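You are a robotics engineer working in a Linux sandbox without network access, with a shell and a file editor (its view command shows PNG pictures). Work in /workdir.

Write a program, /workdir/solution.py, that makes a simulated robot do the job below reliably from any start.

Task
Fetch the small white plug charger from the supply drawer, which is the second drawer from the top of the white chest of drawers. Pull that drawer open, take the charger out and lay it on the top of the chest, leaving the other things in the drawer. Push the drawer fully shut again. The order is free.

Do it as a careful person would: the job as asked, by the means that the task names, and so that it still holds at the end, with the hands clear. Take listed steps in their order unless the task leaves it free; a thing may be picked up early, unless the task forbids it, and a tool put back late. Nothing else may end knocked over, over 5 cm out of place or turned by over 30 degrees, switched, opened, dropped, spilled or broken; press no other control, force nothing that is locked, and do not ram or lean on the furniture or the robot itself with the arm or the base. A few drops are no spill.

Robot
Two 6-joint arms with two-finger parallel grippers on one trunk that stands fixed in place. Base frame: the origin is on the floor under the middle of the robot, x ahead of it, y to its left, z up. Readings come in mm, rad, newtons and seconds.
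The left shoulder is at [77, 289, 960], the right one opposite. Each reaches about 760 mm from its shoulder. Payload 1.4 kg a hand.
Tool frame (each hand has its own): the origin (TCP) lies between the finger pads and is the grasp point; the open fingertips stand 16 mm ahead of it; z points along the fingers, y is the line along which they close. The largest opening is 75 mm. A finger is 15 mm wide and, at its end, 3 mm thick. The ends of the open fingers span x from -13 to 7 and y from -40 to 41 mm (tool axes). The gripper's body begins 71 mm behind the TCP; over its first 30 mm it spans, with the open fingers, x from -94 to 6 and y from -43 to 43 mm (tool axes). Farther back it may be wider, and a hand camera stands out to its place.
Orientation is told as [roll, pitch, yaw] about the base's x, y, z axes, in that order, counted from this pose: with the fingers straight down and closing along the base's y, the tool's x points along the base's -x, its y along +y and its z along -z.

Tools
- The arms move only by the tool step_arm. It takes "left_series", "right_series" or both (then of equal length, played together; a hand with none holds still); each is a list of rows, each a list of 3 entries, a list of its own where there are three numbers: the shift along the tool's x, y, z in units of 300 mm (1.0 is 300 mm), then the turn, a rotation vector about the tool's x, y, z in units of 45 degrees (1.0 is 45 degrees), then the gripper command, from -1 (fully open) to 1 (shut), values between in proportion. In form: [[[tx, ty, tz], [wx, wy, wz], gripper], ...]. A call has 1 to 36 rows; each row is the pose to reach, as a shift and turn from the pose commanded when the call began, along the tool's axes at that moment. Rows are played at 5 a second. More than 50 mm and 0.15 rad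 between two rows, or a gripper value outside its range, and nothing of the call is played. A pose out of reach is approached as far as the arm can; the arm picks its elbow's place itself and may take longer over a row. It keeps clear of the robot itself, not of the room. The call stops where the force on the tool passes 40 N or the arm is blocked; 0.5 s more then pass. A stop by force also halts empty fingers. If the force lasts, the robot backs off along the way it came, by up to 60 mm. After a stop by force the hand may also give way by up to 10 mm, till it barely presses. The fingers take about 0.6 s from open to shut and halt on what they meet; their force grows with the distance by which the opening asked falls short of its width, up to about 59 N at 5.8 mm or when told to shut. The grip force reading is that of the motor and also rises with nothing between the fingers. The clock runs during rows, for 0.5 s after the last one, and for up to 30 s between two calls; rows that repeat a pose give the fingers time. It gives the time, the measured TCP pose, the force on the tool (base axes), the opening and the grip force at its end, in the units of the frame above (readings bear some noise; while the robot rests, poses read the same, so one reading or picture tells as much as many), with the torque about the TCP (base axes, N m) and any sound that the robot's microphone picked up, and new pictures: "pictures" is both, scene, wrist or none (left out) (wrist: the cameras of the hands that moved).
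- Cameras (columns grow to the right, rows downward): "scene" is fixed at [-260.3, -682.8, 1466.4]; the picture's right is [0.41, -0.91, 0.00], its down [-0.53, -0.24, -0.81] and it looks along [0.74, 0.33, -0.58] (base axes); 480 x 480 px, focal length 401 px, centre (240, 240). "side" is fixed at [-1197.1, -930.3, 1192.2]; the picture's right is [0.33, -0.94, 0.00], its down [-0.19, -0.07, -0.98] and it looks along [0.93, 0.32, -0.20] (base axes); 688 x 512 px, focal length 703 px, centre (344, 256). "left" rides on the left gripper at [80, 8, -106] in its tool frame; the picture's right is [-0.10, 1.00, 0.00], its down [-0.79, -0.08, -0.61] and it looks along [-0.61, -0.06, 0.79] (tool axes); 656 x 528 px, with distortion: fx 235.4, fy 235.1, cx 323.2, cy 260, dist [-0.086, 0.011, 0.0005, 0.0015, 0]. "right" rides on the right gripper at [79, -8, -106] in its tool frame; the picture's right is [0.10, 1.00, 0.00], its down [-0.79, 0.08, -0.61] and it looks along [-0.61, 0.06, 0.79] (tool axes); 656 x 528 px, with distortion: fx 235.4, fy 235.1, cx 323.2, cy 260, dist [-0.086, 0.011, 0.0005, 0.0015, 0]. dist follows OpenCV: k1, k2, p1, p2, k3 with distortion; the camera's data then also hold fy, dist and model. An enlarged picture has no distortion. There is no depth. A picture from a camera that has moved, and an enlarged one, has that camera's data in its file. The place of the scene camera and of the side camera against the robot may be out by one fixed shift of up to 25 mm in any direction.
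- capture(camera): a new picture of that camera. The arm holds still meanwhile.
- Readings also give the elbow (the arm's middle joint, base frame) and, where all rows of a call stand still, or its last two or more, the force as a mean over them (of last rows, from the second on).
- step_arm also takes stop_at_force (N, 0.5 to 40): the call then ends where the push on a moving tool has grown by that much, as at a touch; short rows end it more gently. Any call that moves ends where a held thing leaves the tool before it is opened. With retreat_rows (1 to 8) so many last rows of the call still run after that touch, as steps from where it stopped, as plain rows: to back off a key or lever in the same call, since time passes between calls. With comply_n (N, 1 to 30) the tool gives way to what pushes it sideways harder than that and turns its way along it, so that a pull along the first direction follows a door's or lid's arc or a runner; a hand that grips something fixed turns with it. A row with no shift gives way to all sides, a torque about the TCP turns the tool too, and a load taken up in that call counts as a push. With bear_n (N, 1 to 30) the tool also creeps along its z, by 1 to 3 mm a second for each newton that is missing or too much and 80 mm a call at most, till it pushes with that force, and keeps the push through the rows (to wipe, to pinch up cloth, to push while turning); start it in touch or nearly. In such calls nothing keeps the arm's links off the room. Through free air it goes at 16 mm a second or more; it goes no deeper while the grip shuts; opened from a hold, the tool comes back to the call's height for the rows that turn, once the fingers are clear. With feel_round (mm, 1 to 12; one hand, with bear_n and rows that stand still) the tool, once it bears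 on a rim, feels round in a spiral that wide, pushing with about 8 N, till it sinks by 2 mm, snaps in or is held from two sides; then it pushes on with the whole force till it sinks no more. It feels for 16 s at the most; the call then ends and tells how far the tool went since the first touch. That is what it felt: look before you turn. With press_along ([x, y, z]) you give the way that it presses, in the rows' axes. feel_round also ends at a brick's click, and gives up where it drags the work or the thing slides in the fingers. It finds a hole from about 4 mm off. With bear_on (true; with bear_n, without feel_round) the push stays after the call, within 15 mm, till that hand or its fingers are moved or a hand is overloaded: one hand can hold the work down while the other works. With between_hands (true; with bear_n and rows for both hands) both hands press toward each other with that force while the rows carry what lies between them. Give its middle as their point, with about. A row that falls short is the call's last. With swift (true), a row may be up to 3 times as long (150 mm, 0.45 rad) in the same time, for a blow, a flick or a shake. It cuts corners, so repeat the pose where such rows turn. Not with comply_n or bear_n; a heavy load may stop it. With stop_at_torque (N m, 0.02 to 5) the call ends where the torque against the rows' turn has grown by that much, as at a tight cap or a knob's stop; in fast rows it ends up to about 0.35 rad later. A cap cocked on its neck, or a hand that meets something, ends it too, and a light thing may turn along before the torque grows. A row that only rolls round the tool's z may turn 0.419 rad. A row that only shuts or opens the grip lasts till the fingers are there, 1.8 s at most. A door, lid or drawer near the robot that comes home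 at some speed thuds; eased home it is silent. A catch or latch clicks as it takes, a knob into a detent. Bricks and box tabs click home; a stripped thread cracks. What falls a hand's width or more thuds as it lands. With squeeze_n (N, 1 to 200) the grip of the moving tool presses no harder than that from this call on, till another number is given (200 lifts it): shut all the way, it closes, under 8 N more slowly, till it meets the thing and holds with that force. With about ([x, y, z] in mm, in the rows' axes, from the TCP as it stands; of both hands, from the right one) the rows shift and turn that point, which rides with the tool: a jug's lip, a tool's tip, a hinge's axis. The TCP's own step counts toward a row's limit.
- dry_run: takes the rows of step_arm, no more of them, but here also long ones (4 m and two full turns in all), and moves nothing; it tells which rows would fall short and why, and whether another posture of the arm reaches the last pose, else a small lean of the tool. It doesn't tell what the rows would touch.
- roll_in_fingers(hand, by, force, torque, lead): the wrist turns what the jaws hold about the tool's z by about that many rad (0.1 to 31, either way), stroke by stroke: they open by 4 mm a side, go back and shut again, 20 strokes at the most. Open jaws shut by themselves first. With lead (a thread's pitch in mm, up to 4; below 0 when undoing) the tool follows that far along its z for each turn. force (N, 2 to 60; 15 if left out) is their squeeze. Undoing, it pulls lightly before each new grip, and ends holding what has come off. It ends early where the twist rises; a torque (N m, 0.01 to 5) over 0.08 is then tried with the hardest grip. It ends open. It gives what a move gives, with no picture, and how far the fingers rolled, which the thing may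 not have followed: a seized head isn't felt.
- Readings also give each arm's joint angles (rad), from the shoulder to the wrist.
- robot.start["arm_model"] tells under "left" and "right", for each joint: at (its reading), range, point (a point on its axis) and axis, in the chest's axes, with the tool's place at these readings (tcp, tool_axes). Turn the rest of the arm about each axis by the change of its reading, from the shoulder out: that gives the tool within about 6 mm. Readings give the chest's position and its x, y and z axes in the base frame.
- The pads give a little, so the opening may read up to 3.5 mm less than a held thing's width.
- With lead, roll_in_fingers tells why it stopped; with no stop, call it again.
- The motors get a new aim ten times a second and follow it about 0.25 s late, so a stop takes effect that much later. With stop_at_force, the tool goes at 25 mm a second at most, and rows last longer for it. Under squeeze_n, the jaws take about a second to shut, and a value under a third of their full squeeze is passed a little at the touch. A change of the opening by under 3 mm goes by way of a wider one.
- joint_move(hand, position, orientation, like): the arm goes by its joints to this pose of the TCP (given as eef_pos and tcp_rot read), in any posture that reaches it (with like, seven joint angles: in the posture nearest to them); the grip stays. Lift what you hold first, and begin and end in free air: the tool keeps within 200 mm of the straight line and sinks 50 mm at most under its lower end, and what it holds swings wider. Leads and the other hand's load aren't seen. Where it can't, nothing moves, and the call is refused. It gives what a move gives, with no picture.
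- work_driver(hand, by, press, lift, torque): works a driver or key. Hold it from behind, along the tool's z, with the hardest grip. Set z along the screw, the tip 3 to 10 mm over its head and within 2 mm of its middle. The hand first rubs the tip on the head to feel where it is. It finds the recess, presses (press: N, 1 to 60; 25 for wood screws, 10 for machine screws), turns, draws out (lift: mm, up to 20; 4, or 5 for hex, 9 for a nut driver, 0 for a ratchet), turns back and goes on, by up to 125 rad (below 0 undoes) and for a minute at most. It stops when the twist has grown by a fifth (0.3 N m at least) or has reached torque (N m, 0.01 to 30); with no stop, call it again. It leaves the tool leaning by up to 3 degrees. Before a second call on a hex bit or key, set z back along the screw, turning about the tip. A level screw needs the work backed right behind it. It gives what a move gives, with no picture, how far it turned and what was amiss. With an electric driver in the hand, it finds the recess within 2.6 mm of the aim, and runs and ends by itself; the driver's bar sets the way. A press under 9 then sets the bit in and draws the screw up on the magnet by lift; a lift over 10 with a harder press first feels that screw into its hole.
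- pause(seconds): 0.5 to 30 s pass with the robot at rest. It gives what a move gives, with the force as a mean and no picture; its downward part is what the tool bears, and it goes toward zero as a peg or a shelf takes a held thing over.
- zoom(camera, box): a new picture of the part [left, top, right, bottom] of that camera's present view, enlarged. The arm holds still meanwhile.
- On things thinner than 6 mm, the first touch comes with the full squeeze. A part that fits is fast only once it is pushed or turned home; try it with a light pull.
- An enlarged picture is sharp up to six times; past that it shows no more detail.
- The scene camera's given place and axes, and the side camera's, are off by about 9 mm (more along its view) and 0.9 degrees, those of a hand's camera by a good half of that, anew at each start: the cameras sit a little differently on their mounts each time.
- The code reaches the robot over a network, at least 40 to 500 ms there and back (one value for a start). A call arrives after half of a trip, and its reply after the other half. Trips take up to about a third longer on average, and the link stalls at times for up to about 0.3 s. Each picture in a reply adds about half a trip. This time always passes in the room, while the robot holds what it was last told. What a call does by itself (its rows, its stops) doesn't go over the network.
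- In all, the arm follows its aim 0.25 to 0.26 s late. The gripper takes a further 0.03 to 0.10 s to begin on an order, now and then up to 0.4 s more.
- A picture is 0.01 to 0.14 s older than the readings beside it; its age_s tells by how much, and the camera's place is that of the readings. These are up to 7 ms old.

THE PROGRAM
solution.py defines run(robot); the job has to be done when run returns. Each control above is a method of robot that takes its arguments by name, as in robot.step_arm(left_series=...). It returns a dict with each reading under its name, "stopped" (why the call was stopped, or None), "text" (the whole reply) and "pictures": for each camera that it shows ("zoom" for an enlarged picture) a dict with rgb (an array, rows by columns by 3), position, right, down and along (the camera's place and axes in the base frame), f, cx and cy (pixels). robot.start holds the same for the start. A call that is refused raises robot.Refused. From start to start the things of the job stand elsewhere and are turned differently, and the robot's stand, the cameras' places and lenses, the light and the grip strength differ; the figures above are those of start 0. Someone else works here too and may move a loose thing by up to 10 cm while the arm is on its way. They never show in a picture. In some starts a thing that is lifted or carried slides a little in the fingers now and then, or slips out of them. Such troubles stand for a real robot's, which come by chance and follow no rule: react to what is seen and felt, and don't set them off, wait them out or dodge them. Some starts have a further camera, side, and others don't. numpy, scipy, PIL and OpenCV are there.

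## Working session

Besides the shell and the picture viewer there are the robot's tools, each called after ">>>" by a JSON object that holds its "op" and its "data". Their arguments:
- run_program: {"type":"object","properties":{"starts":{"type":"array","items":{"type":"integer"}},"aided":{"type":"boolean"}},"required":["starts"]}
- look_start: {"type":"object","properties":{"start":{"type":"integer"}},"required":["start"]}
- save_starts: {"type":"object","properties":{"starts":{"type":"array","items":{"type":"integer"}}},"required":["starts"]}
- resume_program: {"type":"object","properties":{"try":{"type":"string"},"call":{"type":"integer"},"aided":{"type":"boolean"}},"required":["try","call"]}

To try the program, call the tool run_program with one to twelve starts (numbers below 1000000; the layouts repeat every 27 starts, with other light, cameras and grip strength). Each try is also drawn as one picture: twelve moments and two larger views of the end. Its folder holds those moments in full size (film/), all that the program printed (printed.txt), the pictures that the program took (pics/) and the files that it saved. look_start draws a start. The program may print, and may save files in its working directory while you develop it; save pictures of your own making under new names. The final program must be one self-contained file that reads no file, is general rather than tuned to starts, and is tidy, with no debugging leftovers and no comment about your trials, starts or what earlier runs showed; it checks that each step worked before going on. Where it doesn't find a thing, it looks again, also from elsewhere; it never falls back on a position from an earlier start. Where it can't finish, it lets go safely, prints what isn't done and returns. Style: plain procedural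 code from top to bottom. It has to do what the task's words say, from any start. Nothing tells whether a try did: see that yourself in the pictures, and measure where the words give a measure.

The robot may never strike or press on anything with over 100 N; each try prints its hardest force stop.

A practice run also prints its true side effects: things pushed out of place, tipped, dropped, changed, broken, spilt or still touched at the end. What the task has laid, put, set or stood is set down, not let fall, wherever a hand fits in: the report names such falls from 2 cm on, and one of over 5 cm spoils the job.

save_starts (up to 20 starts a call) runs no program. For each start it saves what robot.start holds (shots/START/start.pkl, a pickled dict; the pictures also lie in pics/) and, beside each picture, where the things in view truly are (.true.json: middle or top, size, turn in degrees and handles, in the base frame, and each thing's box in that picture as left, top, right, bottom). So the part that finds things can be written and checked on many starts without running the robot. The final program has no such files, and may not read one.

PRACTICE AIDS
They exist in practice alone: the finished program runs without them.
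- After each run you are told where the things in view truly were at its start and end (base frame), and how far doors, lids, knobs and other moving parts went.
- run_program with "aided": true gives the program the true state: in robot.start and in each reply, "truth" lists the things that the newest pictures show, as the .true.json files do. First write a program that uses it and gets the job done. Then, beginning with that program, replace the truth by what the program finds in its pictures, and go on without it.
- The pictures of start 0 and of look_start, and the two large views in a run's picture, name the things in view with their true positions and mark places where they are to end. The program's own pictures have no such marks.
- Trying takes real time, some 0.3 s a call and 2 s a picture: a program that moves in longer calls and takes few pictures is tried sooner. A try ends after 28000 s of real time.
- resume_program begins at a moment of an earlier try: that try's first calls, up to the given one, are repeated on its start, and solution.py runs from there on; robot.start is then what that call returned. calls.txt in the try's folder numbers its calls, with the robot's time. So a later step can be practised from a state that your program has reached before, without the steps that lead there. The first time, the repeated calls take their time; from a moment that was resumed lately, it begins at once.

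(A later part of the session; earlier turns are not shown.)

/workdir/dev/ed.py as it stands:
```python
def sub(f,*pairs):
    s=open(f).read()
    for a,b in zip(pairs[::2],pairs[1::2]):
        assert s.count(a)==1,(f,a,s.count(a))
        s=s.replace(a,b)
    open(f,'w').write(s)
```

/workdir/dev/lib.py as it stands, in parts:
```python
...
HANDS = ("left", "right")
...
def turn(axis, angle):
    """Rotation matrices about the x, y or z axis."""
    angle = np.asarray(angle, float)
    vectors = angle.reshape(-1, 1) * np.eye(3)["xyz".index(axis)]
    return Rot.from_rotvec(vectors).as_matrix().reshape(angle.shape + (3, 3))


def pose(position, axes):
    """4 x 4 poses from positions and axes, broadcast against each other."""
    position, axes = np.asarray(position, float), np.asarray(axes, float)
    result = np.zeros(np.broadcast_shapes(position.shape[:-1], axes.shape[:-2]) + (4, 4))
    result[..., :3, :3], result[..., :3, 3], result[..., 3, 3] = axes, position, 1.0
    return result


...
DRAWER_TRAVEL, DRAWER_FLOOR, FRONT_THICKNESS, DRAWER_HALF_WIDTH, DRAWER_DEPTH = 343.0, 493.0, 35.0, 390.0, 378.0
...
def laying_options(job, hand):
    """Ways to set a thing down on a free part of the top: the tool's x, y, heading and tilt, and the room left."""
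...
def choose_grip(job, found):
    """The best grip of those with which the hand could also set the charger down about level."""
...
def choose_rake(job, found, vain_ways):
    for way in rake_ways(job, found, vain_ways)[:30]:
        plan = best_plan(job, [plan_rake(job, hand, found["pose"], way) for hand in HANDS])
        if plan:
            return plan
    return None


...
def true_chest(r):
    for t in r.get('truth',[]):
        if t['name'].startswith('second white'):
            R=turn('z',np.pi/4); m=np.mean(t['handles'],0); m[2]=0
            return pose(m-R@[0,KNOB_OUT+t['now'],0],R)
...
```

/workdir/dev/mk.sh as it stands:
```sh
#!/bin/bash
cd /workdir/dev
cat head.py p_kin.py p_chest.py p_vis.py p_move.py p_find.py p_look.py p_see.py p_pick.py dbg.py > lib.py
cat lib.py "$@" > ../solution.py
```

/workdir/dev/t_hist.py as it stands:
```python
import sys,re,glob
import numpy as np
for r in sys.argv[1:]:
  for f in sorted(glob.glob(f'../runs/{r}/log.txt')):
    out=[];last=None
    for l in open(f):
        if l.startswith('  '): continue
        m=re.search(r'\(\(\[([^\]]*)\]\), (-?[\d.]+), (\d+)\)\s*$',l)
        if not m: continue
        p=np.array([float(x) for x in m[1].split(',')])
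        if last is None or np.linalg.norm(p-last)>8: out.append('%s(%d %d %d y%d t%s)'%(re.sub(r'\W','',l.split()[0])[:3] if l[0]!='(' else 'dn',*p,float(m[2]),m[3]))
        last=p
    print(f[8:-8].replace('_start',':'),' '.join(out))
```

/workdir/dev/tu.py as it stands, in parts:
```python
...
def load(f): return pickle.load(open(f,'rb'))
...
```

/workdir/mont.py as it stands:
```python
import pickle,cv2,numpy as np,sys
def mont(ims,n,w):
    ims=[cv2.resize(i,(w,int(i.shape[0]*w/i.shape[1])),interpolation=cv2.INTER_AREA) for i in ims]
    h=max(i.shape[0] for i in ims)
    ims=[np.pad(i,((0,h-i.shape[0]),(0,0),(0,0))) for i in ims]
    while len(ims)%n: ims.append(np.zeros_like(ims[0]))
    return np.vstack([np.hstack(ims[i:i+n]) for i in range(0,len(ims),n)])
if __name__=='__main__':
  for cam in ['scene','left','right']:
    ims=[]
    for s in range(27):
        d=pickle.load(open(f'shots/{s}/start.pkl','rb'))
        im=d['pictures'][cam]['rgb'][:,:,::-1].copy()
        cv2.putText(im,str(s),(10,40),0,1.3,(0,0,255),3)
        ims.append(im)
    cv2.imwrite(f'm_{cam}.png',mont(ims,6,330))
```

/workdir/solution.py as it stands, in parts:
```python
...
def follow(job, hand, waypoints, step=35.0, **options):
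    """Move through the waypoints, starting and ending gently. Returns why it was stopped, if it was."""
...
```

```bash
cd /workdir/dev && python3 t_hist.py '024*' | cut -c1-260; for s in 52 61; do echo == $s; grep -n "40 N\|passed\|blocked\|overload" ../runs/024_start$s/log.txt | cut -c1-330; done
```

```text
024:45 cha(93 8 505 y161 t0) rak(92 82 505 y169 t0) dn(126 -64 833 y142 t1)
024:48 cha(-26 122 505 y171 t0) dn(122 -56 832 y141 t0)
024:49 cha(97 35 505 y145 t0) rak(68 81 505 y145 t0) dn(152 -58 832 y142 t1)
024:51 cha(24 83 505 y-122 t0) dn(158 -55 834 y-22 t4)
024:52 cha(59 158 505 y-126 t0) cha(43 144 505 y-136 t0) dn(-1 -64 835 y89 t19)
024:53 cha(86 10 505 y176 t0) rak(85 86 505 y175 t0) dn(182 -62 835 y125 t22)
024:54 cha(31 161 505 y-106 t0) dn(115 -52 833 y142 t6)
024:56 cha(-16 47 505 y86 t0) dn(158 -63 832 y125 t1)
024:57 cha(47 214 505 y-162 t0) dn(119 -53 832 y142 t2)
024:58 cha(139 85 505 y-82 t0) dn(155 -60 836 y-57 t7)
024:59 cha(22 169 505 y23 t0) dn(162 -62 841 y-56 t19) cha(160 -60 832 y-56 t0)
024:61 cha(-24 161 505 y-11 t0) dn(-26 -66 842 y-90 t19) cha(-25 -63 832 y-89 t0)
== 52
70:  l t188.3 n5 [343.2  22.9 600.6] err [ 0.8 -4.8  5.9] 1.1 F [2.2, -0.8, -0.9] gap 0.0 row 5 (left hand): the force on the tool passed its limit at 40 N (the readings are from after the stop); the commanded pose is now the measured one ['heard: click', 'stops so far: 1, the hardest at 40 N']
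71:  l t189.8 n5 [342.3  24.6 598.6] err [-6.1  4.8 -2. ] 0.5 F [0.3, 0.1, 0.0] gap 0.0 row 4 (left hand): force ['stops so far: 1, the hardest at 40 N']
73:  l t191.3 n4 [337.4  42.4 590.2] err [-4.  -2.9 -8.3] 0.7 F [5.5, -2.2, -5.8] gap 0.0  ['stops so far: 1, the hardest at 40 N']
74:  l t192.8 n4 [341.3  60.  599.4] err [-1.  -0.5  0.8] 0.3 F [4.7, -1.1, -4.7] gap 0.0  ['stops so far: 1, the hardest at 40 N']
75:  l t199.3 n24 [ 291.2  584.7 1018.5] err [-5.5  2.6 -6.9] 2.0 F [1.3, -1.4, -2.1] gap 0.0  ['stops so far: 1, the hardest at 40 N']
== 61
21:  l t66.0 n13 [224.5 384.7 553.5] err [ 4.7 -5.7  1. ] 0.5 F [-0.9, -0.5, -0.4] gap 34.1 row 12 (left hand): the force on the tool passed its limit at 40 N (the readings are from after the stop); the commanded pose is now the measured one ['stops so far: 1, the hardest at 40 N']
22:  l t68.0 n4 [224.6 385.1 553.2] err [-0.2  0.4 -0.3] 0.1 F [-0.4, -0.9, -0.1] gap 74.6  ['stops so far: 1, the hardest at 40 N']
23:  l t69.9 n6 [223.  446.4 550.5] err [-2.  -0.3 -2.7] 0.2 F [0.9, -0.9, -2.3] gap 74.6  ['stops so far: 1, the hardest at 40 N']
25:  l t79.1 n21 [ 306.1  571.8 1024.2] err [ 3.3  1.  -1.2] 0.8 F [1.1, -0.4, -1.9] gap 74.6  ['stops so far: 1, the hardest at 40 N']
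26:  r t84.6 n19 [  4.  134.7 779.5] err [2.3 3.4 4.5] 1.1 F [2.3, 2.8, 0.3] gap 75.3  ['stops so far: 1, the hardest at 40 N']
29:  r t91.3 n16 [-52.5 160.7 561.2] err [-1.3 -1.6 -2.7] 0.9 F [2.0, 1.2, 3.9] gap 75.3  ['stops so far: 1, the hardest at 40 N']
31:  r t93.5 n4 [-46.3 164.6 551. ] err [-2.  -2.5  1.4] 0.1 F [0.2, -0.1, 1.9] gap 57.2  ['stops so far: 1, the hardest at 40 N']
32:  r t94.3 n1 [-41.3 164.4 549.1] err [ 1.6  0.9 -0.5] 0.4 F [0.3, -0.9, 2.2] gap 57.2  ['stops so far: 1, the hardest at 40 N']
34:  r t97.5 n9 [-26.6 165.4 520.2] err [0.3 0.3 1.4] 0.6 F [0.6, -0.9, 2.3] gap 57.2  ['stops so far: 1, the hardest at 40 N']
35:  r t99.8 n4 [-28.  165.8 519.4] err [-1.3 -0.8 -0.8] 0.7 F [1.6, 0.2, 1.3] gap 35.8  ['stops so far: 1, the hardest at 40 N']
37:  r t102.2 n7 [-58.8 165.8 577.4] err [-5.4 -4.2 -5.9] 1.4 F [-1.4, 0.7, -4.3] gap 35.8  ['stops so far: 1, the hardest at 40 N']
38:  r t103.1 n1 [-51.9 165.  584.3] err [-0.1  0.2  1. ] 0.2 F [-1.0, -1.1, -4.8] gap 35.8  ['stops so far: 1, the hardest at 40 N']
40:  r t109.5 n21 [-31.4 -52.6 887.8] err [-2.7  0.6  2.5] 0.6 F [4.8, 2.4, -0.1] gap 35.7  ['stops so far: 1, the hardest at 40 N']
41:  r t111.0 n4 [-27.9 -55.5 870.4] err [1.8 1.1 5. ] 0.9 F [-0.2, 0.8, 2.0] gap 35.7  ['stops so far: 1, the hardest at 40 N']
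42:  r t111.9 n1 [-29.8 -55.  865. ] err [ 0.2  0.1 -0.4] 0.2 F [-2.0, -0.5, -0.4] gap 35.7  ['stops so far: 1, the hardest at 40 N']
43:  r t113.6 n5 [-29.5 -55.1 859.3] err [0.4 0.2 1.4] 0.4 F [0.7, -0.1, 1.3] gap 35.7  ['stops so far: 1, the hardest at 40 N']
44:  r t115.2 n5 [-30.1 -53.9 850.6] err [-0.8  0.7 -1.8] 0.3 F [0.0, 0.7, 0.9] gap 35.7  ['stops so far: 1, the hardest at 40 N']
45:  r t117.0 n5 [-27.3 -56.7 846.3] err [3.1 0.8 2.7] 0.7 F [-0.8, -0.2, 2.5] gap 35.7  ['stops so far: 1, the hardest at 40 N']
46:  r t118.7 n5 [-25.5 -59.1 846. ] err [6.1 0.4 6.8] 1.6 F [0.7, 0.3, 3.9] gap 35.7  ['stops so far: 1, the hardest at 40 N']
49:  r t121.1 n4 [-24.3 -59.5 846.7] err [1.1 0.5 0.7] 0.3 F [1.6, 0.8, 0.2] gap 56.7  ['stops so far: 1, the hardest at 40 N']
50:  r t123.2 n7 [-35.3 -13.4 881.6] err [-10.3  -3.6 -18.8] 3.4 F [-2.5, -2.2, -3.9] gap 56.7  ['stops so far: 1, the hardest at 40 N']
51:  r t124.6 n4 [-25.7 -18.3 900.9] err [-0.2 -0.1  0.5] 0.3 F [0.1, -1.1, -2.3] gap 56.7  ['stops so far: 1, the hardest at 40 N']
52:  r t130.8 n11 [ -24.6  -31.  1064.7] err [-1.9  1.8  7.7] 1.7 F [-4.3, -0.6, -3.9] gap 74.6  ['stops so far: 1, the hardest at 40 N']
55:  r t138.3 n19 [-200.8   37.3 1028.7] err [ 2.  -1.   3.2] 0.6 F [0.3, 1.8, 0.8] gap 74.6  ['stops so far: 1, the hardest at 40 N']
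56:  l t142.6 n14 [206.2 384.4 729.6] err [1.9 1.3 2.2] 0.9 F [-0.4, 0.7, 3.2] gap 0.1  ['stops so far: 1, the hardest at 40 N']
57:  l t145.9 n13 [343.2 395.9 598. ] err [-1.3 -1.3 -2. ] 0.6 F [1.8, -0.1, 1.8] gap 0.1  ['stops so far: 1, the hardest at 40 N']
58:  l t147.4 n4 [344.5 382.3 600.5] err [-1.4  0.6  0.5] 0.6 F [-0.3, 1.6, 1.8] gap 0.1  ['stops so far: 1, the hardest at 40 N']
59:  l t150.9 n14 [344.2 355.3 599. ] err [-5.2  3.9 -1. ] 1.6 F [-4.4, 4.0, 5.5] gap 0.1  ['stops so far: 1, the hardest at 40 N']
60:  l t154.8 n15 [343.7 195.1 596.4] err [-3.7  2.4 -3.1] 1.1 F [-5.5, 4.6, 6.7] gap 0.1  ['stops so far: 1, the hardest at 40 N']
61:  l t158.3 n14 [344.   45.4 594.8] err [-6.1  4.5 -5.2] 1.9 F [-9.7, 6.6, 7.1] gap 0.1  ['stops so far: 1, the hardest at 40 N']
62:  l t160.0 n5 [343.9  36.8 594.7] err [-0.3  0.3 -0.1] 0.1 F [-8.5, 6.2, 4.6] gap 0.1  ['stops so far: 1, the hardest at 40 N']
63:  l t161.6 n5 [341.6  20.4 600.1] err [ 3.7 -6.8  5.4] 1.6 F [-6.3, 3.0, 2.3] gap 0.1  ['stops so far: 1, the hardest at 40 N']
64:  l t163.3 n5 [340.8  15.6 603. ] err [-3.6  2.4  2.9] 2.8 F [-16.0, 10.1, 11.4] gap 0.1  ['heard: click', 'stops so far: 1, the hardest at 40 N']
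66:  l t164.8 n4 [337.6  24.4 596.8] err [ 3.6 -8.  -6.2] 3.2 F [7.5, -2.2, -6.3] gap 0.1  ['stops so far: 1, the hardest at 40 N']
67:  l t166.3 n4 [338.   48.1 604.7] err [-0.2 -3.7  1.7] 0.7 F [3.9, -1.7, -5.3] gap 0.1  ['stops so far: 1, the hardest at 40 N']
68:  l t167.2 n1 [339.7  50.8 603.7] err [-0.9 -0.6  0.8] 0.1 F [3.4, -1.0, -5.6] gap 0.1  ['stops so far: 1, the hardest at 40 N']
69:  l t173.7 n24 [ 305.1  573.1 1024.2] err [ 1.7  1.2 -1.2] 1.2 F [1.4, -0.9, -1.2] gap 0.1  ['stops so far: 1, the hardest at 40 N']
```

```bash
cd /workdir/dev && cat p_chest.py | head -150; cat lg.sh
```

```text
# ---------------------------------------------------------------- the furniture (mm)
# Chest frame: origin on the floor under the middle of the drawer fronts,
# x along the fronts, y out of them, z up.

HALF_WIDTH, CHEST_DEPTH, TOP_HEIGHT, TOP_UNDERSIDE, TOP_OVERHANG = 436.0, 432.0, 820.0, 795.0, 8.0
SEAM_HEIGHTS = (634.0, 458.0, 268.0)
KNOB_HEIGHTS, KNOB_OFFSET, KNOB_OUT, KNOB_RADIUS = (715.0, 547.0, 366.0, 172.0), 227.0, 24.0, 16.0
DRAWER_TRAVEL, DRAWER_FLOOR, FRONT_THICKNESS, DRAWER_HALF_WIDTH, DRAWER_DEPTH = 343.0, 493.0, 35.0, 390.0, 378.0
CHARGER, CHARGER_ROUNDING, PRONG_LENGTH, PRONG_OFFSET = np.array([43.0, 36.0, 24.0]), 5.5, 19.0, 9.5
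UNSEEN_TOP = [[(-HALF_WIDTH, -CHEST_DEPTH, TOP_HEIGHT), (HALF_WIDTH, -60, TOP_HEIGHT + 230)]]


def chest_boxes(opening, things):
    """Boxes that the arms keep out of, with the supply drawer out by the given distance."""
    w, far, front = HALF_WIDTH + 8, 2000.0, opening - FRONT_THICKNESS
    low, high = SEAM_HEIGHTS[1], SEAM_HEIGHTS[0]
    boxes = [[(-w, -CHEST_DEPTH, high), (w, 0, TOP_HEIGHT)], [(-w, -CHEST_DEPTH, 0), (w, 0, low)],
             [(-w, -CHEST_DEPTH, TOP_UNDERSIDE), (w, TOP_OVERHANG, TOP_HEIGHT)],
             [(-w, front, low), (w, opening, high)], [(-w, -CHEST_DEPTH, low), (w, front, DRAWER_FLOOR)],
             [(-w, -CHEST_DEPTH, low), (-DRAWER_HALF_WIDTH, front, high)],
             [(DRAWER_HALF_WIDTH, -CHEST_DEPTH, low), (w, front, high)],
             [(-w, -CHEST_DEPTH, low), (w, opening - DRAWER_DEPTH, high)],
             [(w + 40, -far, 0), (far, far, far)], [(-far, -far, 0), (far, -CHEST_DEPTH, far)]]
    for x in (-KNOB_OFFSET, KNOB_OFFSET):
        for row, z in enumerate(KNOB_HEIGHTS[:3]):
            y = opening if row == 1 else 0.0
            boxes.append([(x - 15, y, z - 15), (x + 15, y + KNOB_OUT + 7, z + 15)])
    return np.array(boxes + list(things), float)
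#!/bin/bash
# lg.sh run-folders: decisions only
for s in "$@"; do echo "== $s"; cat $s/printed.txt; grep -v '^  ' $s/log.txt | sed -E "s/'merit': [^,]*, //; s/'//g; s/[()]//g; s/([0-9]\.[0-9]{2})[0-9]+/\1/g; s/ +/ /g; s/\[ /[/g; s/hand: //; s/\.0([], }])/\1/g; s/,//g; s/away: [^]]*\] //" | grep -v "${X:-^zzz}" | cut -c1-${W:-150}; done
```

```bash
cd /workdir/dev && sed -n '64,72p' ../runs/024_start52/log.txt | cut -c1-200; echo; sed -n '12,22p' ../runs/024_start61/log.txt | cut -c1-200; cat p_find.py | sed -n '/^def pull_plan\|^def plan_pull\|^def knob_grip\|^def open_drawer/,$p' | head -5; grep -n "^def " p_find.py p_look.py p_see.py p_vis.py p_kin.py
```

```text
  l t172.7 n22 [347.  395.9 600.9] err [1.4 1.4 0.9] 0.5 F [1.0, 0.0, 5.3] gap 0.0  
  l t174.3 n4 [345.  381.4 602. ] err [-0.4  0.3  2. ] 0.4 F [0.1, 2.3, 2.3] gap 0.0  
  l t177.6 n13 [344.  355.6 597.3] err [-5.5  4.  -2.7] 1.5 F [-2.9, 4.3, 6.1] gap 0.0  
  l t181.4 n15 [345.1 195.6 594.6] err [-2.9  3.7 -4.1] 1.2 F [-4.7, 4.0, 5.3] gap 0.0  
  l t184.9 n14 [346.2  45.6 593.9] err [-4.6  6.4 -6.1] 2.1 F [-10.8, 7.2, 6.9] gap 0.0  
  l t186.7 n5 [346.   35.8 594.7] err [ 0.4 -0.8  0.8] 0.2 F [-7.4, 5.7, 3.8] gap 0.0  
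  l t188.3 n5 [343.2  22.9 600.6] err [ 0.8 -4.8  5.9] 1.1 F [2.2, -0.8, -0.9] gap 0.0 row 5 (left hand): the force on the tool passed its limit at 40 N (the readings are from after the stop); the com
  l t189.8 n5 [342.3  24.6 598.6] err [-6.1  4.8 -2. ] 0.5 F [0.3, 0.1, 0.0] gap 0.0 row 4 (left hand): force ['stops so far: 1, the hardest at 40 N']
slide felt 6.75 1 1

  l t47.6 n24 [237.7  81.4 549.7] err [ 7.  10.5  7.4] 1.5 F [-5.0, 3.5, 8.1] gap 74.8  
knob [-4.  0. -3.] 1.03
  l t49.9 n5 [221.4  48.4 540.6] err [ 2.7 -2.4  1.3] 1.1 F [-3.7, 3.0, 5.8] gap 74.8  
  l t50.8 n1 [220.2  54.  535.6] err [-2.2  0.7 -3.7] 0.2 F [1.7, 0.3, -2.0] gap 74.8  
  l t51.7 n1 [220.1  54.6 535. ] err [-2.6  1.  -4.3] 0.5 F [2.0, 0.0, -2.8] gap 74.8  
  l t52.6 n1 [219.5  56.2 533.6] err [-4.3  1.6 -5.7] 0.9 F [1.4, 0.3, -2.9] gap 74.8  
  l t54.4 n9 [223.2  35.2 547.9] err [-11.   13.4   8.6] 0.9 F [3.6, -1.8, -2.5] gap 74.8 row 5 (left hand): force 
  l t57.3 n4 [225.1  35.1 547.3] err [ 1.4  1.3 -0.6] 0.6 F [0.8, -1.2, -0.6] gap 33.9  
  l t63.0 n25 [225.3 349.4 552.5] err [ 4.9 -4.5  5.2] 0.9 F [1.7, -7.5, 4.3] gap 34.0  
  l t66.0 n13 [224.5 384.7 553.5] err [ 4.7 -5.7  1. ] 0.5 F [-0.9, -0.5, -0.4] gap 34.1 row 12 (left hand): the force on the tool passed its limit at 40 N (the readings are from after the stop); the 
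  l t68.0 n4 [224.6 385.1 553.2] err [-0.2  0.4 -0.3] 0.1 F [-0.4, -0.9, -0.1] gap 74.6  ['stops so far: 1, the hardest at 40 N']
def plan_pull(job, hand):
    """The grip on a knob with which this hand draws the drawer out farthest, and with the most room."""
    arounds, leans = degrees(-90, 90, 10), degrees(10, 46, 3)
    openings = np.linspace(job["opening"], DRAWER_TRAVEL, 9)
    best = None
p_find.py:4:def camera_now(job, hand):
p_find.py:8:def in_chest(job, poses):
p_find.py:12:def note_mount(job, hand, picture):
p_find.py:20:def fit_chest_and_offsets(job):
p_find.py:43:def look_at_fronts(job, hand, picture=None, least_score=12):
p_find.py:65:def find_chest(job):
p_find.py:78:def facing(heading, pitch):
p_find.py:83:def survey(job, hand):
p_find.py:101:def knob_pose(side, opening, around, lean):
p_find.py:108:def plan_pull(job, hand):
p_find.py:131:def grip_knob(job, plan):
p_find.py:153:def back_off(job, hand, distance=60.0):
p_find.py:163:def pull(job, plan):
p_find.py:183:def plan_slide(job, hand, goal):
p_find.py:211:def slide(job, plan):
p_find.py:248:def open_drawer(job):
p_find.py:271:def shut_drawer(job):
p_look.py:4:def clear_of_fingers(pixels):
p_look.py:10:def in_sight(job, hand, cameras, points):
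p_look.py:23:def best_viewpoint(job, hand, points, weights):
p_look.py:39:def go_and_look(job, points, weights):
p_look.py:49:def look(job, hand):
p_look.py:57:def survey_top(job):
p_see.py:8:def half_height(charger):
p_see.py:12:def outline(eye, chargers):
p_see.py:26:def sharp_slopes(picture, pixel):
p_see.py:33:def edge_strength(outward_slope):
p_see.py:38:def prong_score(picture, view, charger):
p_see.py:49:def pale_blobs(picture, view, area, level, near):
p_see.py:73:def match_charger(picture, view, slopes, place, axes, level):
p_see.py:93:def refine_charger(picture, view, slopes, charger, level):
p_see.py:114:def recognise_charger(picture, view, place, level):
p_see.py:132:def track_charger(picture, view, charger, level):
p_see.py:143:def level_picture(picture, view, area, level, step):
p_see.py:152:def neighbours(picture, view, charger):
p_see.py:164:def things_on_top(picture, view):
p_vis.py:6:def to_pixels(picture, points):
p_vis.py:18:def to_rays(picture, pixels):
p_vis.py:28:def project(picture, camera, points):
p_vis.py:32:def camera_pose(picture):
p_vis.py:37:def sample(image, pixels, outside=0.0):
p_vis.py:41:def brightness(picture):
p_vis.py:45:def pale_area(light, keep_off):
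p_vis.py:51:def camera_mount(picture, tool):
p_vis.py:71:def dark_lines(picture):
p_vis.py:100:def seam_guesses(picture, camera, lines):
p_vis.py:134:def seam_misses(view, rays, heights):
p_vis.py:141:def seam_points(picture, view, lines, tolerance):
p_vis.py:150:def seam_misfit(view, rays, heights):
p_vis.py:154:def settle_view(camera, view, rays, heights):
p_vis.py:167:def roughness(light):
p_vis.py:171:def slide_to_knobs(picture, view, rays, texture, pale):
p_vis.py:190:def view_of_fronts(picture, camera):
p_vis.py:213:def find_knob(picture, view, expected):
p_kin.py:18:def unit(v):
p_kin.py:22:def grid_of(*axes):
p_kin.py:27:def degrees(first, last, step):
p_kin.py:32:def turn(axis, angle):
p_kin.py:39:def pose(position, axes):
p_kin.py:47:def shifted(poses, shift):
p_kin.py:51:def apply(frame, points):
p_kin.py:55:def between(a, b, shares):
p_kin.py:62:def apart(a, b):
p_kin.py:67:def joints_for(hand, poses):
p_kin.py:86:def arm_frames(hand, joints):
p_kin.py:97:def arm_balls(hand, joints, gap):
p_kin.py:120:def box_distance(points, box):
p_kin.py:125:def clearance(hand, joints, gap, room, slack=NO_SLACK):
p_kin.py:144:def joint_margin(joints):
p_kin.py:148:def wrist_out(joints):
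p_kin.py:154:def ease(hand, poses, gap, room, slack=NO_SLACK):
p_kin.py:164:def straight_ways(hand, a, b, ends, gap, room):
p_kin.py:178:def detour(hand, start, goal, setting, tries):
p_kin.py:201:def find_path(hand, start, goal, gap, room):
```

```bash
cd /workdir/dev && sed -n '128,300p' p_find.py
```

```text
    return best


def grip_knob(job, plan):
    """Line the open fingers up with the knob by sight, bring their tips to the drawer front and shut them."""
    hand, side = plan["hand"], plan["side"]
    grip = knob_pose(side, job["opening"], plan["around"], plan["leans"][0])
    job["gap"][hand] = OPENING
    if not travel(job, hand, job["chest"] @ shifted(grip, [0, KNOB_STANDOFF, 0])):
        return False
    expected = np.array([side * KNOB_OFFSET, job["opening"] + KNOB_OUT, KNOB_HEIGHTS[1]])
    picture = take_picture(job, hand)
    if job["opening"] == 0:
        look_at_fronts(job, hand, picture, least_score=6)
    knob = find_knob(picture, in_chest(job, camera_now(job, hand)), expected)
    SAVE(job,hand,picture,'knob'); NOTE('knob',None if knob is None else knob-expected,DEBUG['knob_score'])
    if knob is None:
        return False
    grip = shifted(grip, knob - expected)
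    settle(job, hand, job["chest"] @ shifted(grip, [0, 28, 0]))
    follow(job, hand, [job["chest"] @ shifted(grip, [0, -6, 0])], step=6, stop_at_force=12)
    SAVE(job,hand,take_picture(job,hand),'atknob')
    return 2 * KNOB_RADIUS - 8 < set_fingers(job, hand, 0.0, squeeze_n=45) < 2 * KNOB_RADIUS + 8


def back_off(job, hand, distance=60.0):
    """Withdraw the hand from the drawer front in the direction that leaves the most room."""
    now = tool_pose(job, hand)
    ways = unit(np.array([[x, y, z] for x in (-0.5, 0, 0.5) for y in (0.3, 0.6, 1) for z in (0, 0.5, 1)]) * 1.0)
    moves = ways[:, None] @ job["chest"][:3, :3].T * distance * np.array([0.5, 1.0])[:, None]
    room = ease(hand, shifted(now, moves), job["gap"][hand], room_for(job, hand), KNOB_SLACK).min(1)
    merit = np.minimum(room, 20) + 8 * ways[:, 1] - 12 * np.abs(ways[:, 0])
    follow(job, hand, [shifted(now, moves[merit.argmax(), 1])], step=15)


def pull(job, plan):
    """Draw the drawer out by the gripped knob, slowly over the last part, and let go. True if the grip held."""
    hand, start, begin = plan["hand"], tool_pose(job, plan["hand"]), job["opening"]
    outward = job["chest"][:3, 1]
    lean = plan["leans"][1] - plan["leans"][0]
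    about = job["chest"][:3, :3] @ turn("y", plan["around"])[:, 0]
    axes = Rot.from_rotvec(about * lean).as_matrix() @ start[:3, :3]
    follow(job, hand, [pose(start[:3, 3] + outward * (plan["to"] - begin - 22), axes)], step=14)
    left = plan["to"] - begin - (tool_pose(job, hand) - start)[:3, 3] @ outward
    beyond = 14 if plan["to"] == DRAWER_TRAVEL else 0
    end = shifted(tool_pose(job, hand), outward * np.clip(left + beyond, 0, 55))
    follow(job, hand, [end], step=4, stop_at_force=14)
    held = job["reading"][hand + "_finger_gap"] > 2 * KNOB_RADIUS - 9
    job["opening"] = min(begin + (tool_pose(job, hand) - start)[:3, 3] @ outward, DRAWER_TRAVEL)
    SAVE(job,hand,take_picture(job,hand),'pulled')
    set_fingers(job, hand, OPENING)
    back_off(job, hand)
    return held


def plan_slide(job, hand, goal):
    """The touch with which the shut fingertips bring the drawer nearest to the goal: on its front, or behind it."""
    across = [x for x in np.arange(-375, 376, 30) if abs(abs(x) - KNOB_OFFSET) > 55]
    if goal < job["opening"]:
        x, z, around, lean = grid_of(across, [505, 555, 600], degrees(-75, 75, 15), degrees(10, 50, 5)).T
        axes, awkward, away = knob_pose(0, 0, around, lean)[:, :3, :3], np.abs(around) + lean, np.array([0, 35, 0])
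        y = -(axes[:, 1] @ SHUT_TIPS.T).min(1)
    else:
        x, z, heading, pitch = grid_of(across, [605], np.arange(-0.9, 0.91, 0.15), np.arange(-0.45, 0.11, 0.075)).T
        axes, awkward, away = facing(heading, pitch), np.abs(heading) + np.abs(pitch), np.array([0, -25, 70])
        y = -FRONT_THICKNESS - (axes[:, 1] @ SHUT_TIPS.T).max(1)
    touches = pose(np.c_[x, y, z], axes)
    standoffs = job["chest"] @ shifted(touches, away + [0, job["opening"], 0])
    room = ease(hand, standoffs, 0.0, room_for(job, hand), KNOB_SLACK)
    best = None
    for opening in np.linspace(job["opening"], goal, 9):
        touches, awkward, room = touches[room > 11], awkward[room > 11], room[room > 11]
        room = np.minimum(room, ease(hand, job["chest"] @ shifted(touches, [0, opening, 0]), 0.0,
                                     room_for(job, hand, opening), KNOB_SLACK))
        if not (room > 11).any():
            break
        merit = np.where(room > 11, np.minimum(room, 28) - 3 * awkward - np.abs(touches[:, 0, 3]) / 200, -np.inf)
        if opening != job["opening"]:
            best = {"merit": merit.max() - 10 * abs(goal - opening), "hand": hand, "touch": touches[merit.argmax()],
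                    "away": away, "to": opening}
    return best


def slide(job, plan):
    """Move the drawer with the shut fingertips, step by step over the last part. True if it is then felt to be home."""
    hand, goal = plan["hand"], plan["to"]
    way = np.sign(goal - job["opening"])

    def touch_at(opening):
        return job["chest"] @ shifted(plan["touch"], [0, opening, 0])

    def opening_felt():
        return in_chest(job, tool_pose(job, hand))[1, 3] - plan["touch"][1, 3]

    job["gap"][hand] = 0.0
    away = job["chest"][:3, :3] @ plan["away"]
    if not travel(job, hand, shifted(touch_at(job["opening"]), away)):
        return False
    settle(job, hand, touch_at(job["opening"] - way * 20))
    outward, clicks, clicked, stalls = job["chest"][:3, 1], job["clicks"], False, 0
    to_the_end = goal in (0.0, DRAWER_TRAVEL)
    if way * (goal - job["opening"]) > 35:
        follow(job, hand, [touch_at(job["opening"] + way * 12)], step=3)
    if way * (goal - opening_felt()) > 45 or not to_the_end:
        follow(job, hand, [touch_at(goal - way * 20 * to_the_end)], step=12)
    for _ in range(14 if to_the_end else 0):
        before, gentle = opening_felt(), {"stop_at_force": 12} if clicked else {}
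        follow(job, hand, [shifted(tool_pose(job, hand), way * (6 if clicked else 9) * outward)], step=3, **gentle)
        clicked, pressing = job["clicks"] > clicks, outward @ job["reading"][hand + "_wrist_force"] > 14
        stalls = stalls + 1 if way * (opening_felt() - before) < 3 or clicked and pressing else 0
        if stalls >= (1 if clicked else 3):
            break
    job["opening"] = float(np.clip(opening_felt(), 0, DRAWER_TRAVEL))
    NOTE('slide felt',opening_felt(),stalls,job['clicks']-clicks)
    now = tool_pose(job, hand)
    follow(job, hand, [shifted(now, -way * (8 + 9 * stalls) * outward)], step=12)
    settle(job, hand, shifted(now, away))
    return stalls > 0 and job["opening"] < (20 if clicked else 8)


def open_drawer(job):
    """Draw the drawer out by a knob, and by its front where no knob is in reach any more."""
    for _ in range(6):
        if job["opening"] > DRAWER_TRAVEL - 12:
            break
        plan = best_plan(job, [plan_pull(job, hand) for hand in HANDS])
        if plan is None and job["opening"] > 150:
            plan = best_plan(job, [plan_slide(job, hand, DRAWER_TRAVEL) for hand in HANDS])
        NOTE('plan',plan and {k:v for k,v in plan.items() if k!='touch'})
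        if plan is None:
            break
        hand = plan["hand"]
        if "touch" in plan:
            slide(job, plan)
        elif grip_knob(job, plan):
            pull(job, plan)
        else:
            set_fingers(job, hand, OPENING)
            back_off(job, hand)
        NOTE('opening',job['opening'],TRUTH(job,'second white','now'))
    return job["opening"] > 150


def shut_drawer(job):
    """Push the drawer in until it is felt to be home. True if it is."""
    for _ in range(6):
        job["opening"] = max(job["opening"], 10.0)
        plan = best_plan(job, [plan_slide(job, hand, 0.0) for hand in HANDS])
        NOTE('plan',plan and {k:v for k,v in plan.items() if k!='touch'},plan and plan['touch'][:3,3])
        if plan is None:
            break
        if slide(job, plan):
            return True
    return False
```

```bash
cd /workdir/dev && cat tu.py && cat > t_feas.py <<'E'
from tu import *
from multiprocessing import Pool
import lib
d=load('../runs/014_start2/15_zoom.pkl'); job=d['job']; job['offsets']={h:np.zeros(6) for h in HANDS}; job['got there']=dict.fromkeys(HANDS,True)
def row(a):
    L,y=a
    job['chest']=true_chest(L); job['opening']=343.; job['gap']=dict.fromkeys(HANDS,75.)
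    cache={h:laying_options(job,h) for h in HANDS}; old=lib.laying_options; lib.laying_options=lambda j,h:cache[h]
    out=[]
    for x in (-220,-140,-60,40,140,200,260):
        s=''
        for yaw in (0,45,90,135):
            f={'pose':pose([x,y,505],turn('z',np.radians(yaw))),'level':DRAWER_FLOOR,'neighbours':np.zeros((0,4))}
            p=choose_grip(job,f)
            if p and p['easy']: s+=p['hand'][0].upper() if p['grip'][0] else 'E'
            else:
                r=choose_rake(job,f,[]); s+='~' if r else 'm' if p else '.'
        out.append(s)
    lib.laying_options=old
    return '%4d '%y+' '.join(out)
if __name__=='__main__':
  for L in map(int,sys.argv[1:]):
    print('L',L,true_chest(L)[:2,3]); print('\n'.join(Pool(2).map(row,[(L,y) for y in (280,250,60,20,-8)])))
E
python3 - <<'E'
from tu import *
import collections
g=collections.defaultdict(list)
for L in range(27): g[tuple(true_chest(L)[:2,3].round(-1))].append(L)
print(g)
E
```

```text
from lib import *
import pickle,json,glob,time,sys
np.set_printoptions(precision=1,suppress=True,linewidth=190)
def load(f): return pickle.load(open(f,'rb'))
def tool_of(d,h): return pose(d[h+'_eef_pos'],Rot.from_euler('xyz',d[h+'_tcp_rot']).as_matrix()@FINGERS_DOWN)
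def true_chest(s):
    for f in glob.glob(f'/workdir/shots/{s%27}/pics/*.true.json'):
        for t in json.load(open(f))['things']:
            if t['name'].startswith('second white'):
                R=turn('z',np.pi/4); m=np.mean(t['handles'],0); m[2]=0
                return pose(m-R@[0,KNOB_OUT,0],R)
def rv(R): return np.degrees(Rot.from_matrix(R).as_rotvec())
def view_of(d):
    job=d['job']; v=in_chest(job,camera_now(job,d['hand']))
    return v@np.linalg.inv(camera_pose(d['full']))@camera_pose(d['picture']) if 'full' in d else v
def true_charger(d):
    for t in d['job']['reading'].get('truth',[]):
        if t['name'].startswith('plug'):
            R=turn('z',np.radians(t['yaw']-45)); return pose(apply(np.linalg.inv(d['C']),t['centre'])-R[:,0]*9.5,R)
def draw(d,view,ch,col=(0,0,255),im=None):
    im=d['picture']['rgb'][:,:,::-1].copy() if im is None else im
    p,n=outline(view[:3,3],ch[None])
    for u,v in project(d['picture'],view,p[0]): cv2.circle(im,(int(u*16),int(v*16)),16,col,-1,cv2.LINE_AA,4)
    for s in(-1,1):
        a,b=project(d['picture'],view,apply(ch,[[CHARGER[0]/2,s*PRONG_OFFSET,0],[CHARGER[0]/2+19,s*PRONG_OFFSET,0]]))
        cv2.line(im,tuple((a*16).astype(int)),tuple((b*16).astype(int)),col,1,cv2.LINE_AA,4)
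    return im
sys.path.insert(0,'/workdir')
from mont import mont
defaultdict(<class 'list'>, {(np.float64(420.0), np.float64(-210.0)): [0, 3, 5, 6, 7, 9, 11, 12, 17, 18, 19, 21, 22, 24, 25, 26], (np.float64(420.0), np.float64(-280.0)): [1, 15], (np.float64(460.0), np.float64(-250.0)): [2, 4, 8, 16], (np.float64(460.0), np.float64(-180.0)): [10], (np.float64(350.0), np.float64(-420.0)): [13], (np.float64(390.0), np.float64(-250.0)): [14, 20, 23]})
```

```bash
cd /workdir/dev && time timeout 570 python3 t_feas.py 0 1 2
```

```text
L 0 [ 422.5 -210.5]
 280 .... ~~.~ ~~~~ ~~~~ ~~~~ ~~.~ ~~.~
 250 .~.~ ~~~~ ~~~~ ~~~~ ~~~~ ~~~~ ~~~~
  60 ~~~~ ~~~~ ~~~~ ~~~~ ~~~~ ~~~~ ~~~~
  20 ~~~~ ~~~~ ~~~~ ~~~~ ~~~~ ~~~~ ~.~.
  -8 ~~~~ ~~~~ ~~~~ ~~~~ ~~~~ ~~~~ ....
L 1 [ 422.5 -281.5]
 280 .... ~~~~ ~~~~ ~~~~ ~~~~ ~~~~ ....
 250 ~~~~ ~~~~ ~~~~ ~~~~ ~~~~ ~~~~ ~~~~
  60 ~~~~ ~~~~ ~~~~ ~~~~ ~~~~ ~~~~ ~~~~
  20 ~~~~ ~~~~ ~~~~ ~~~~ ~~~~ ~~~~ ~~~~
  -8 .... ~~~~ ~~~~ ~~~~ ~~~~ ~~~~ ....
L 2 [ 458.5 -246.5]
 280 ~~~~ ~~~~ ~~~~ ~~~~ ~~~~ ~..~ ....
 250 ~~~~ ~~~~ ~~~~ ~~~~ ~~~~ ~~~~ ~.~.
  60 ~~~~ ~~~~ ~~~~ ~~~~ ~~~~ ~~~~ ~~~~
  20 ~~~~ ~~~~ ~~~~ ~~~~ ~~~~ ~~~~ ....
  -8 ~~~~ ~~~~ ~~~~ ~~~~ ~~~~ ~~~~ ....
real	5m51.979s
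user	10m9.986s
sys	0m37.296s
```

```bash
cd /workdir/dev && python3 - <<'E'
from tu import *
d=load('../runs/014_start2/15_zoom.pkl'); job=d['job']; job['offsets']={h:np.zeros(6) for h in HANDS}; job['got there']=dict.fromkeys(HANDS,True)
job['chest']=true_chest(0); job['opening']=343.; job['gap']=dict.fromkeys(HANDS,75.)
print(len(job['on top']),job['on top'][:2],{h:len(laying_options(job,h)) for h in HANDS})
for y in (60,100,150,200,250):
    f={'pose':pose([40,y,505],turn('z',np.pi/2)),'level':DRAWER_FLOOR,'neighbours':np.zeros((0,4))}
    print(y,choose_grip(job,f))
E
```

```text
1 [[(-436.0, -432.0, 820.0), (436.0, -60, 1050.0)]] {'left': 0, 'right': 0}
60 None
100 None
150 None
200 None
250 None
```

```bash
cd /workdir/dev && python3 - <<'E'
from ed import sub
sub('t_feas.py',"d=load('../runs/014_start2/15_zoom.pkl')","d=load(sorted(glob.glob('../runs/024_start48/*_zoom.pkl'))[0])",
 "for x in (-220,-140,-60,40,140,200,260):","for x in (-220,-140,200,230,260):","for y in (280,250,60,20,-8)","for y in (280,250,20,-8)")
E
time timeout 570 python3 t_feas.py 0 1 2 10 13
```

```text
L 0 [ 422.5 -210.5]
 280 .... ~~m~ ~~m~ ~~.~ ~~.~
 250 .~m~ R~RR RRR~ R~~~ ~~~~
  20 ~~~~ ~~~~ ~~~~ ~~~~ ~.~.
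  -8 ~~~~ ~~~~ ~~~~ .... ....
L 1 [ 422.5 -281.5]
 280 .... ~~~~ ~~~~ ~~m~ .mm.
 250 ~~~~ RRRR RRRR RRR~ RR~~
  20 ~~~~ ~~~~ ~~~~ ~~~~ ~~~~
  -8 .... ~~~~ ~~~~ ~~~~ ....
L 2 [ 458.5 -246.5]
real	9m30.015s
user	13m19.217s
sys	0m13.594s
```

```bash
cd /workdir/dev && python3 - <<'E'
from ed import sub
sub('p_find.py',"follow(job, hand, [end], step=4, stop_at_force=14)","follow(job, hand, [end], step=2.5, stop_at_force=14)")
E
./mk.sh p_main.py; cp -r /workdir/dev /workdir/dev_bak3; grep -n "step=2.5" ../solution.py
```

```text
792:    follow(job, hand, [end], step=2.5, stop_at_force=14)
```

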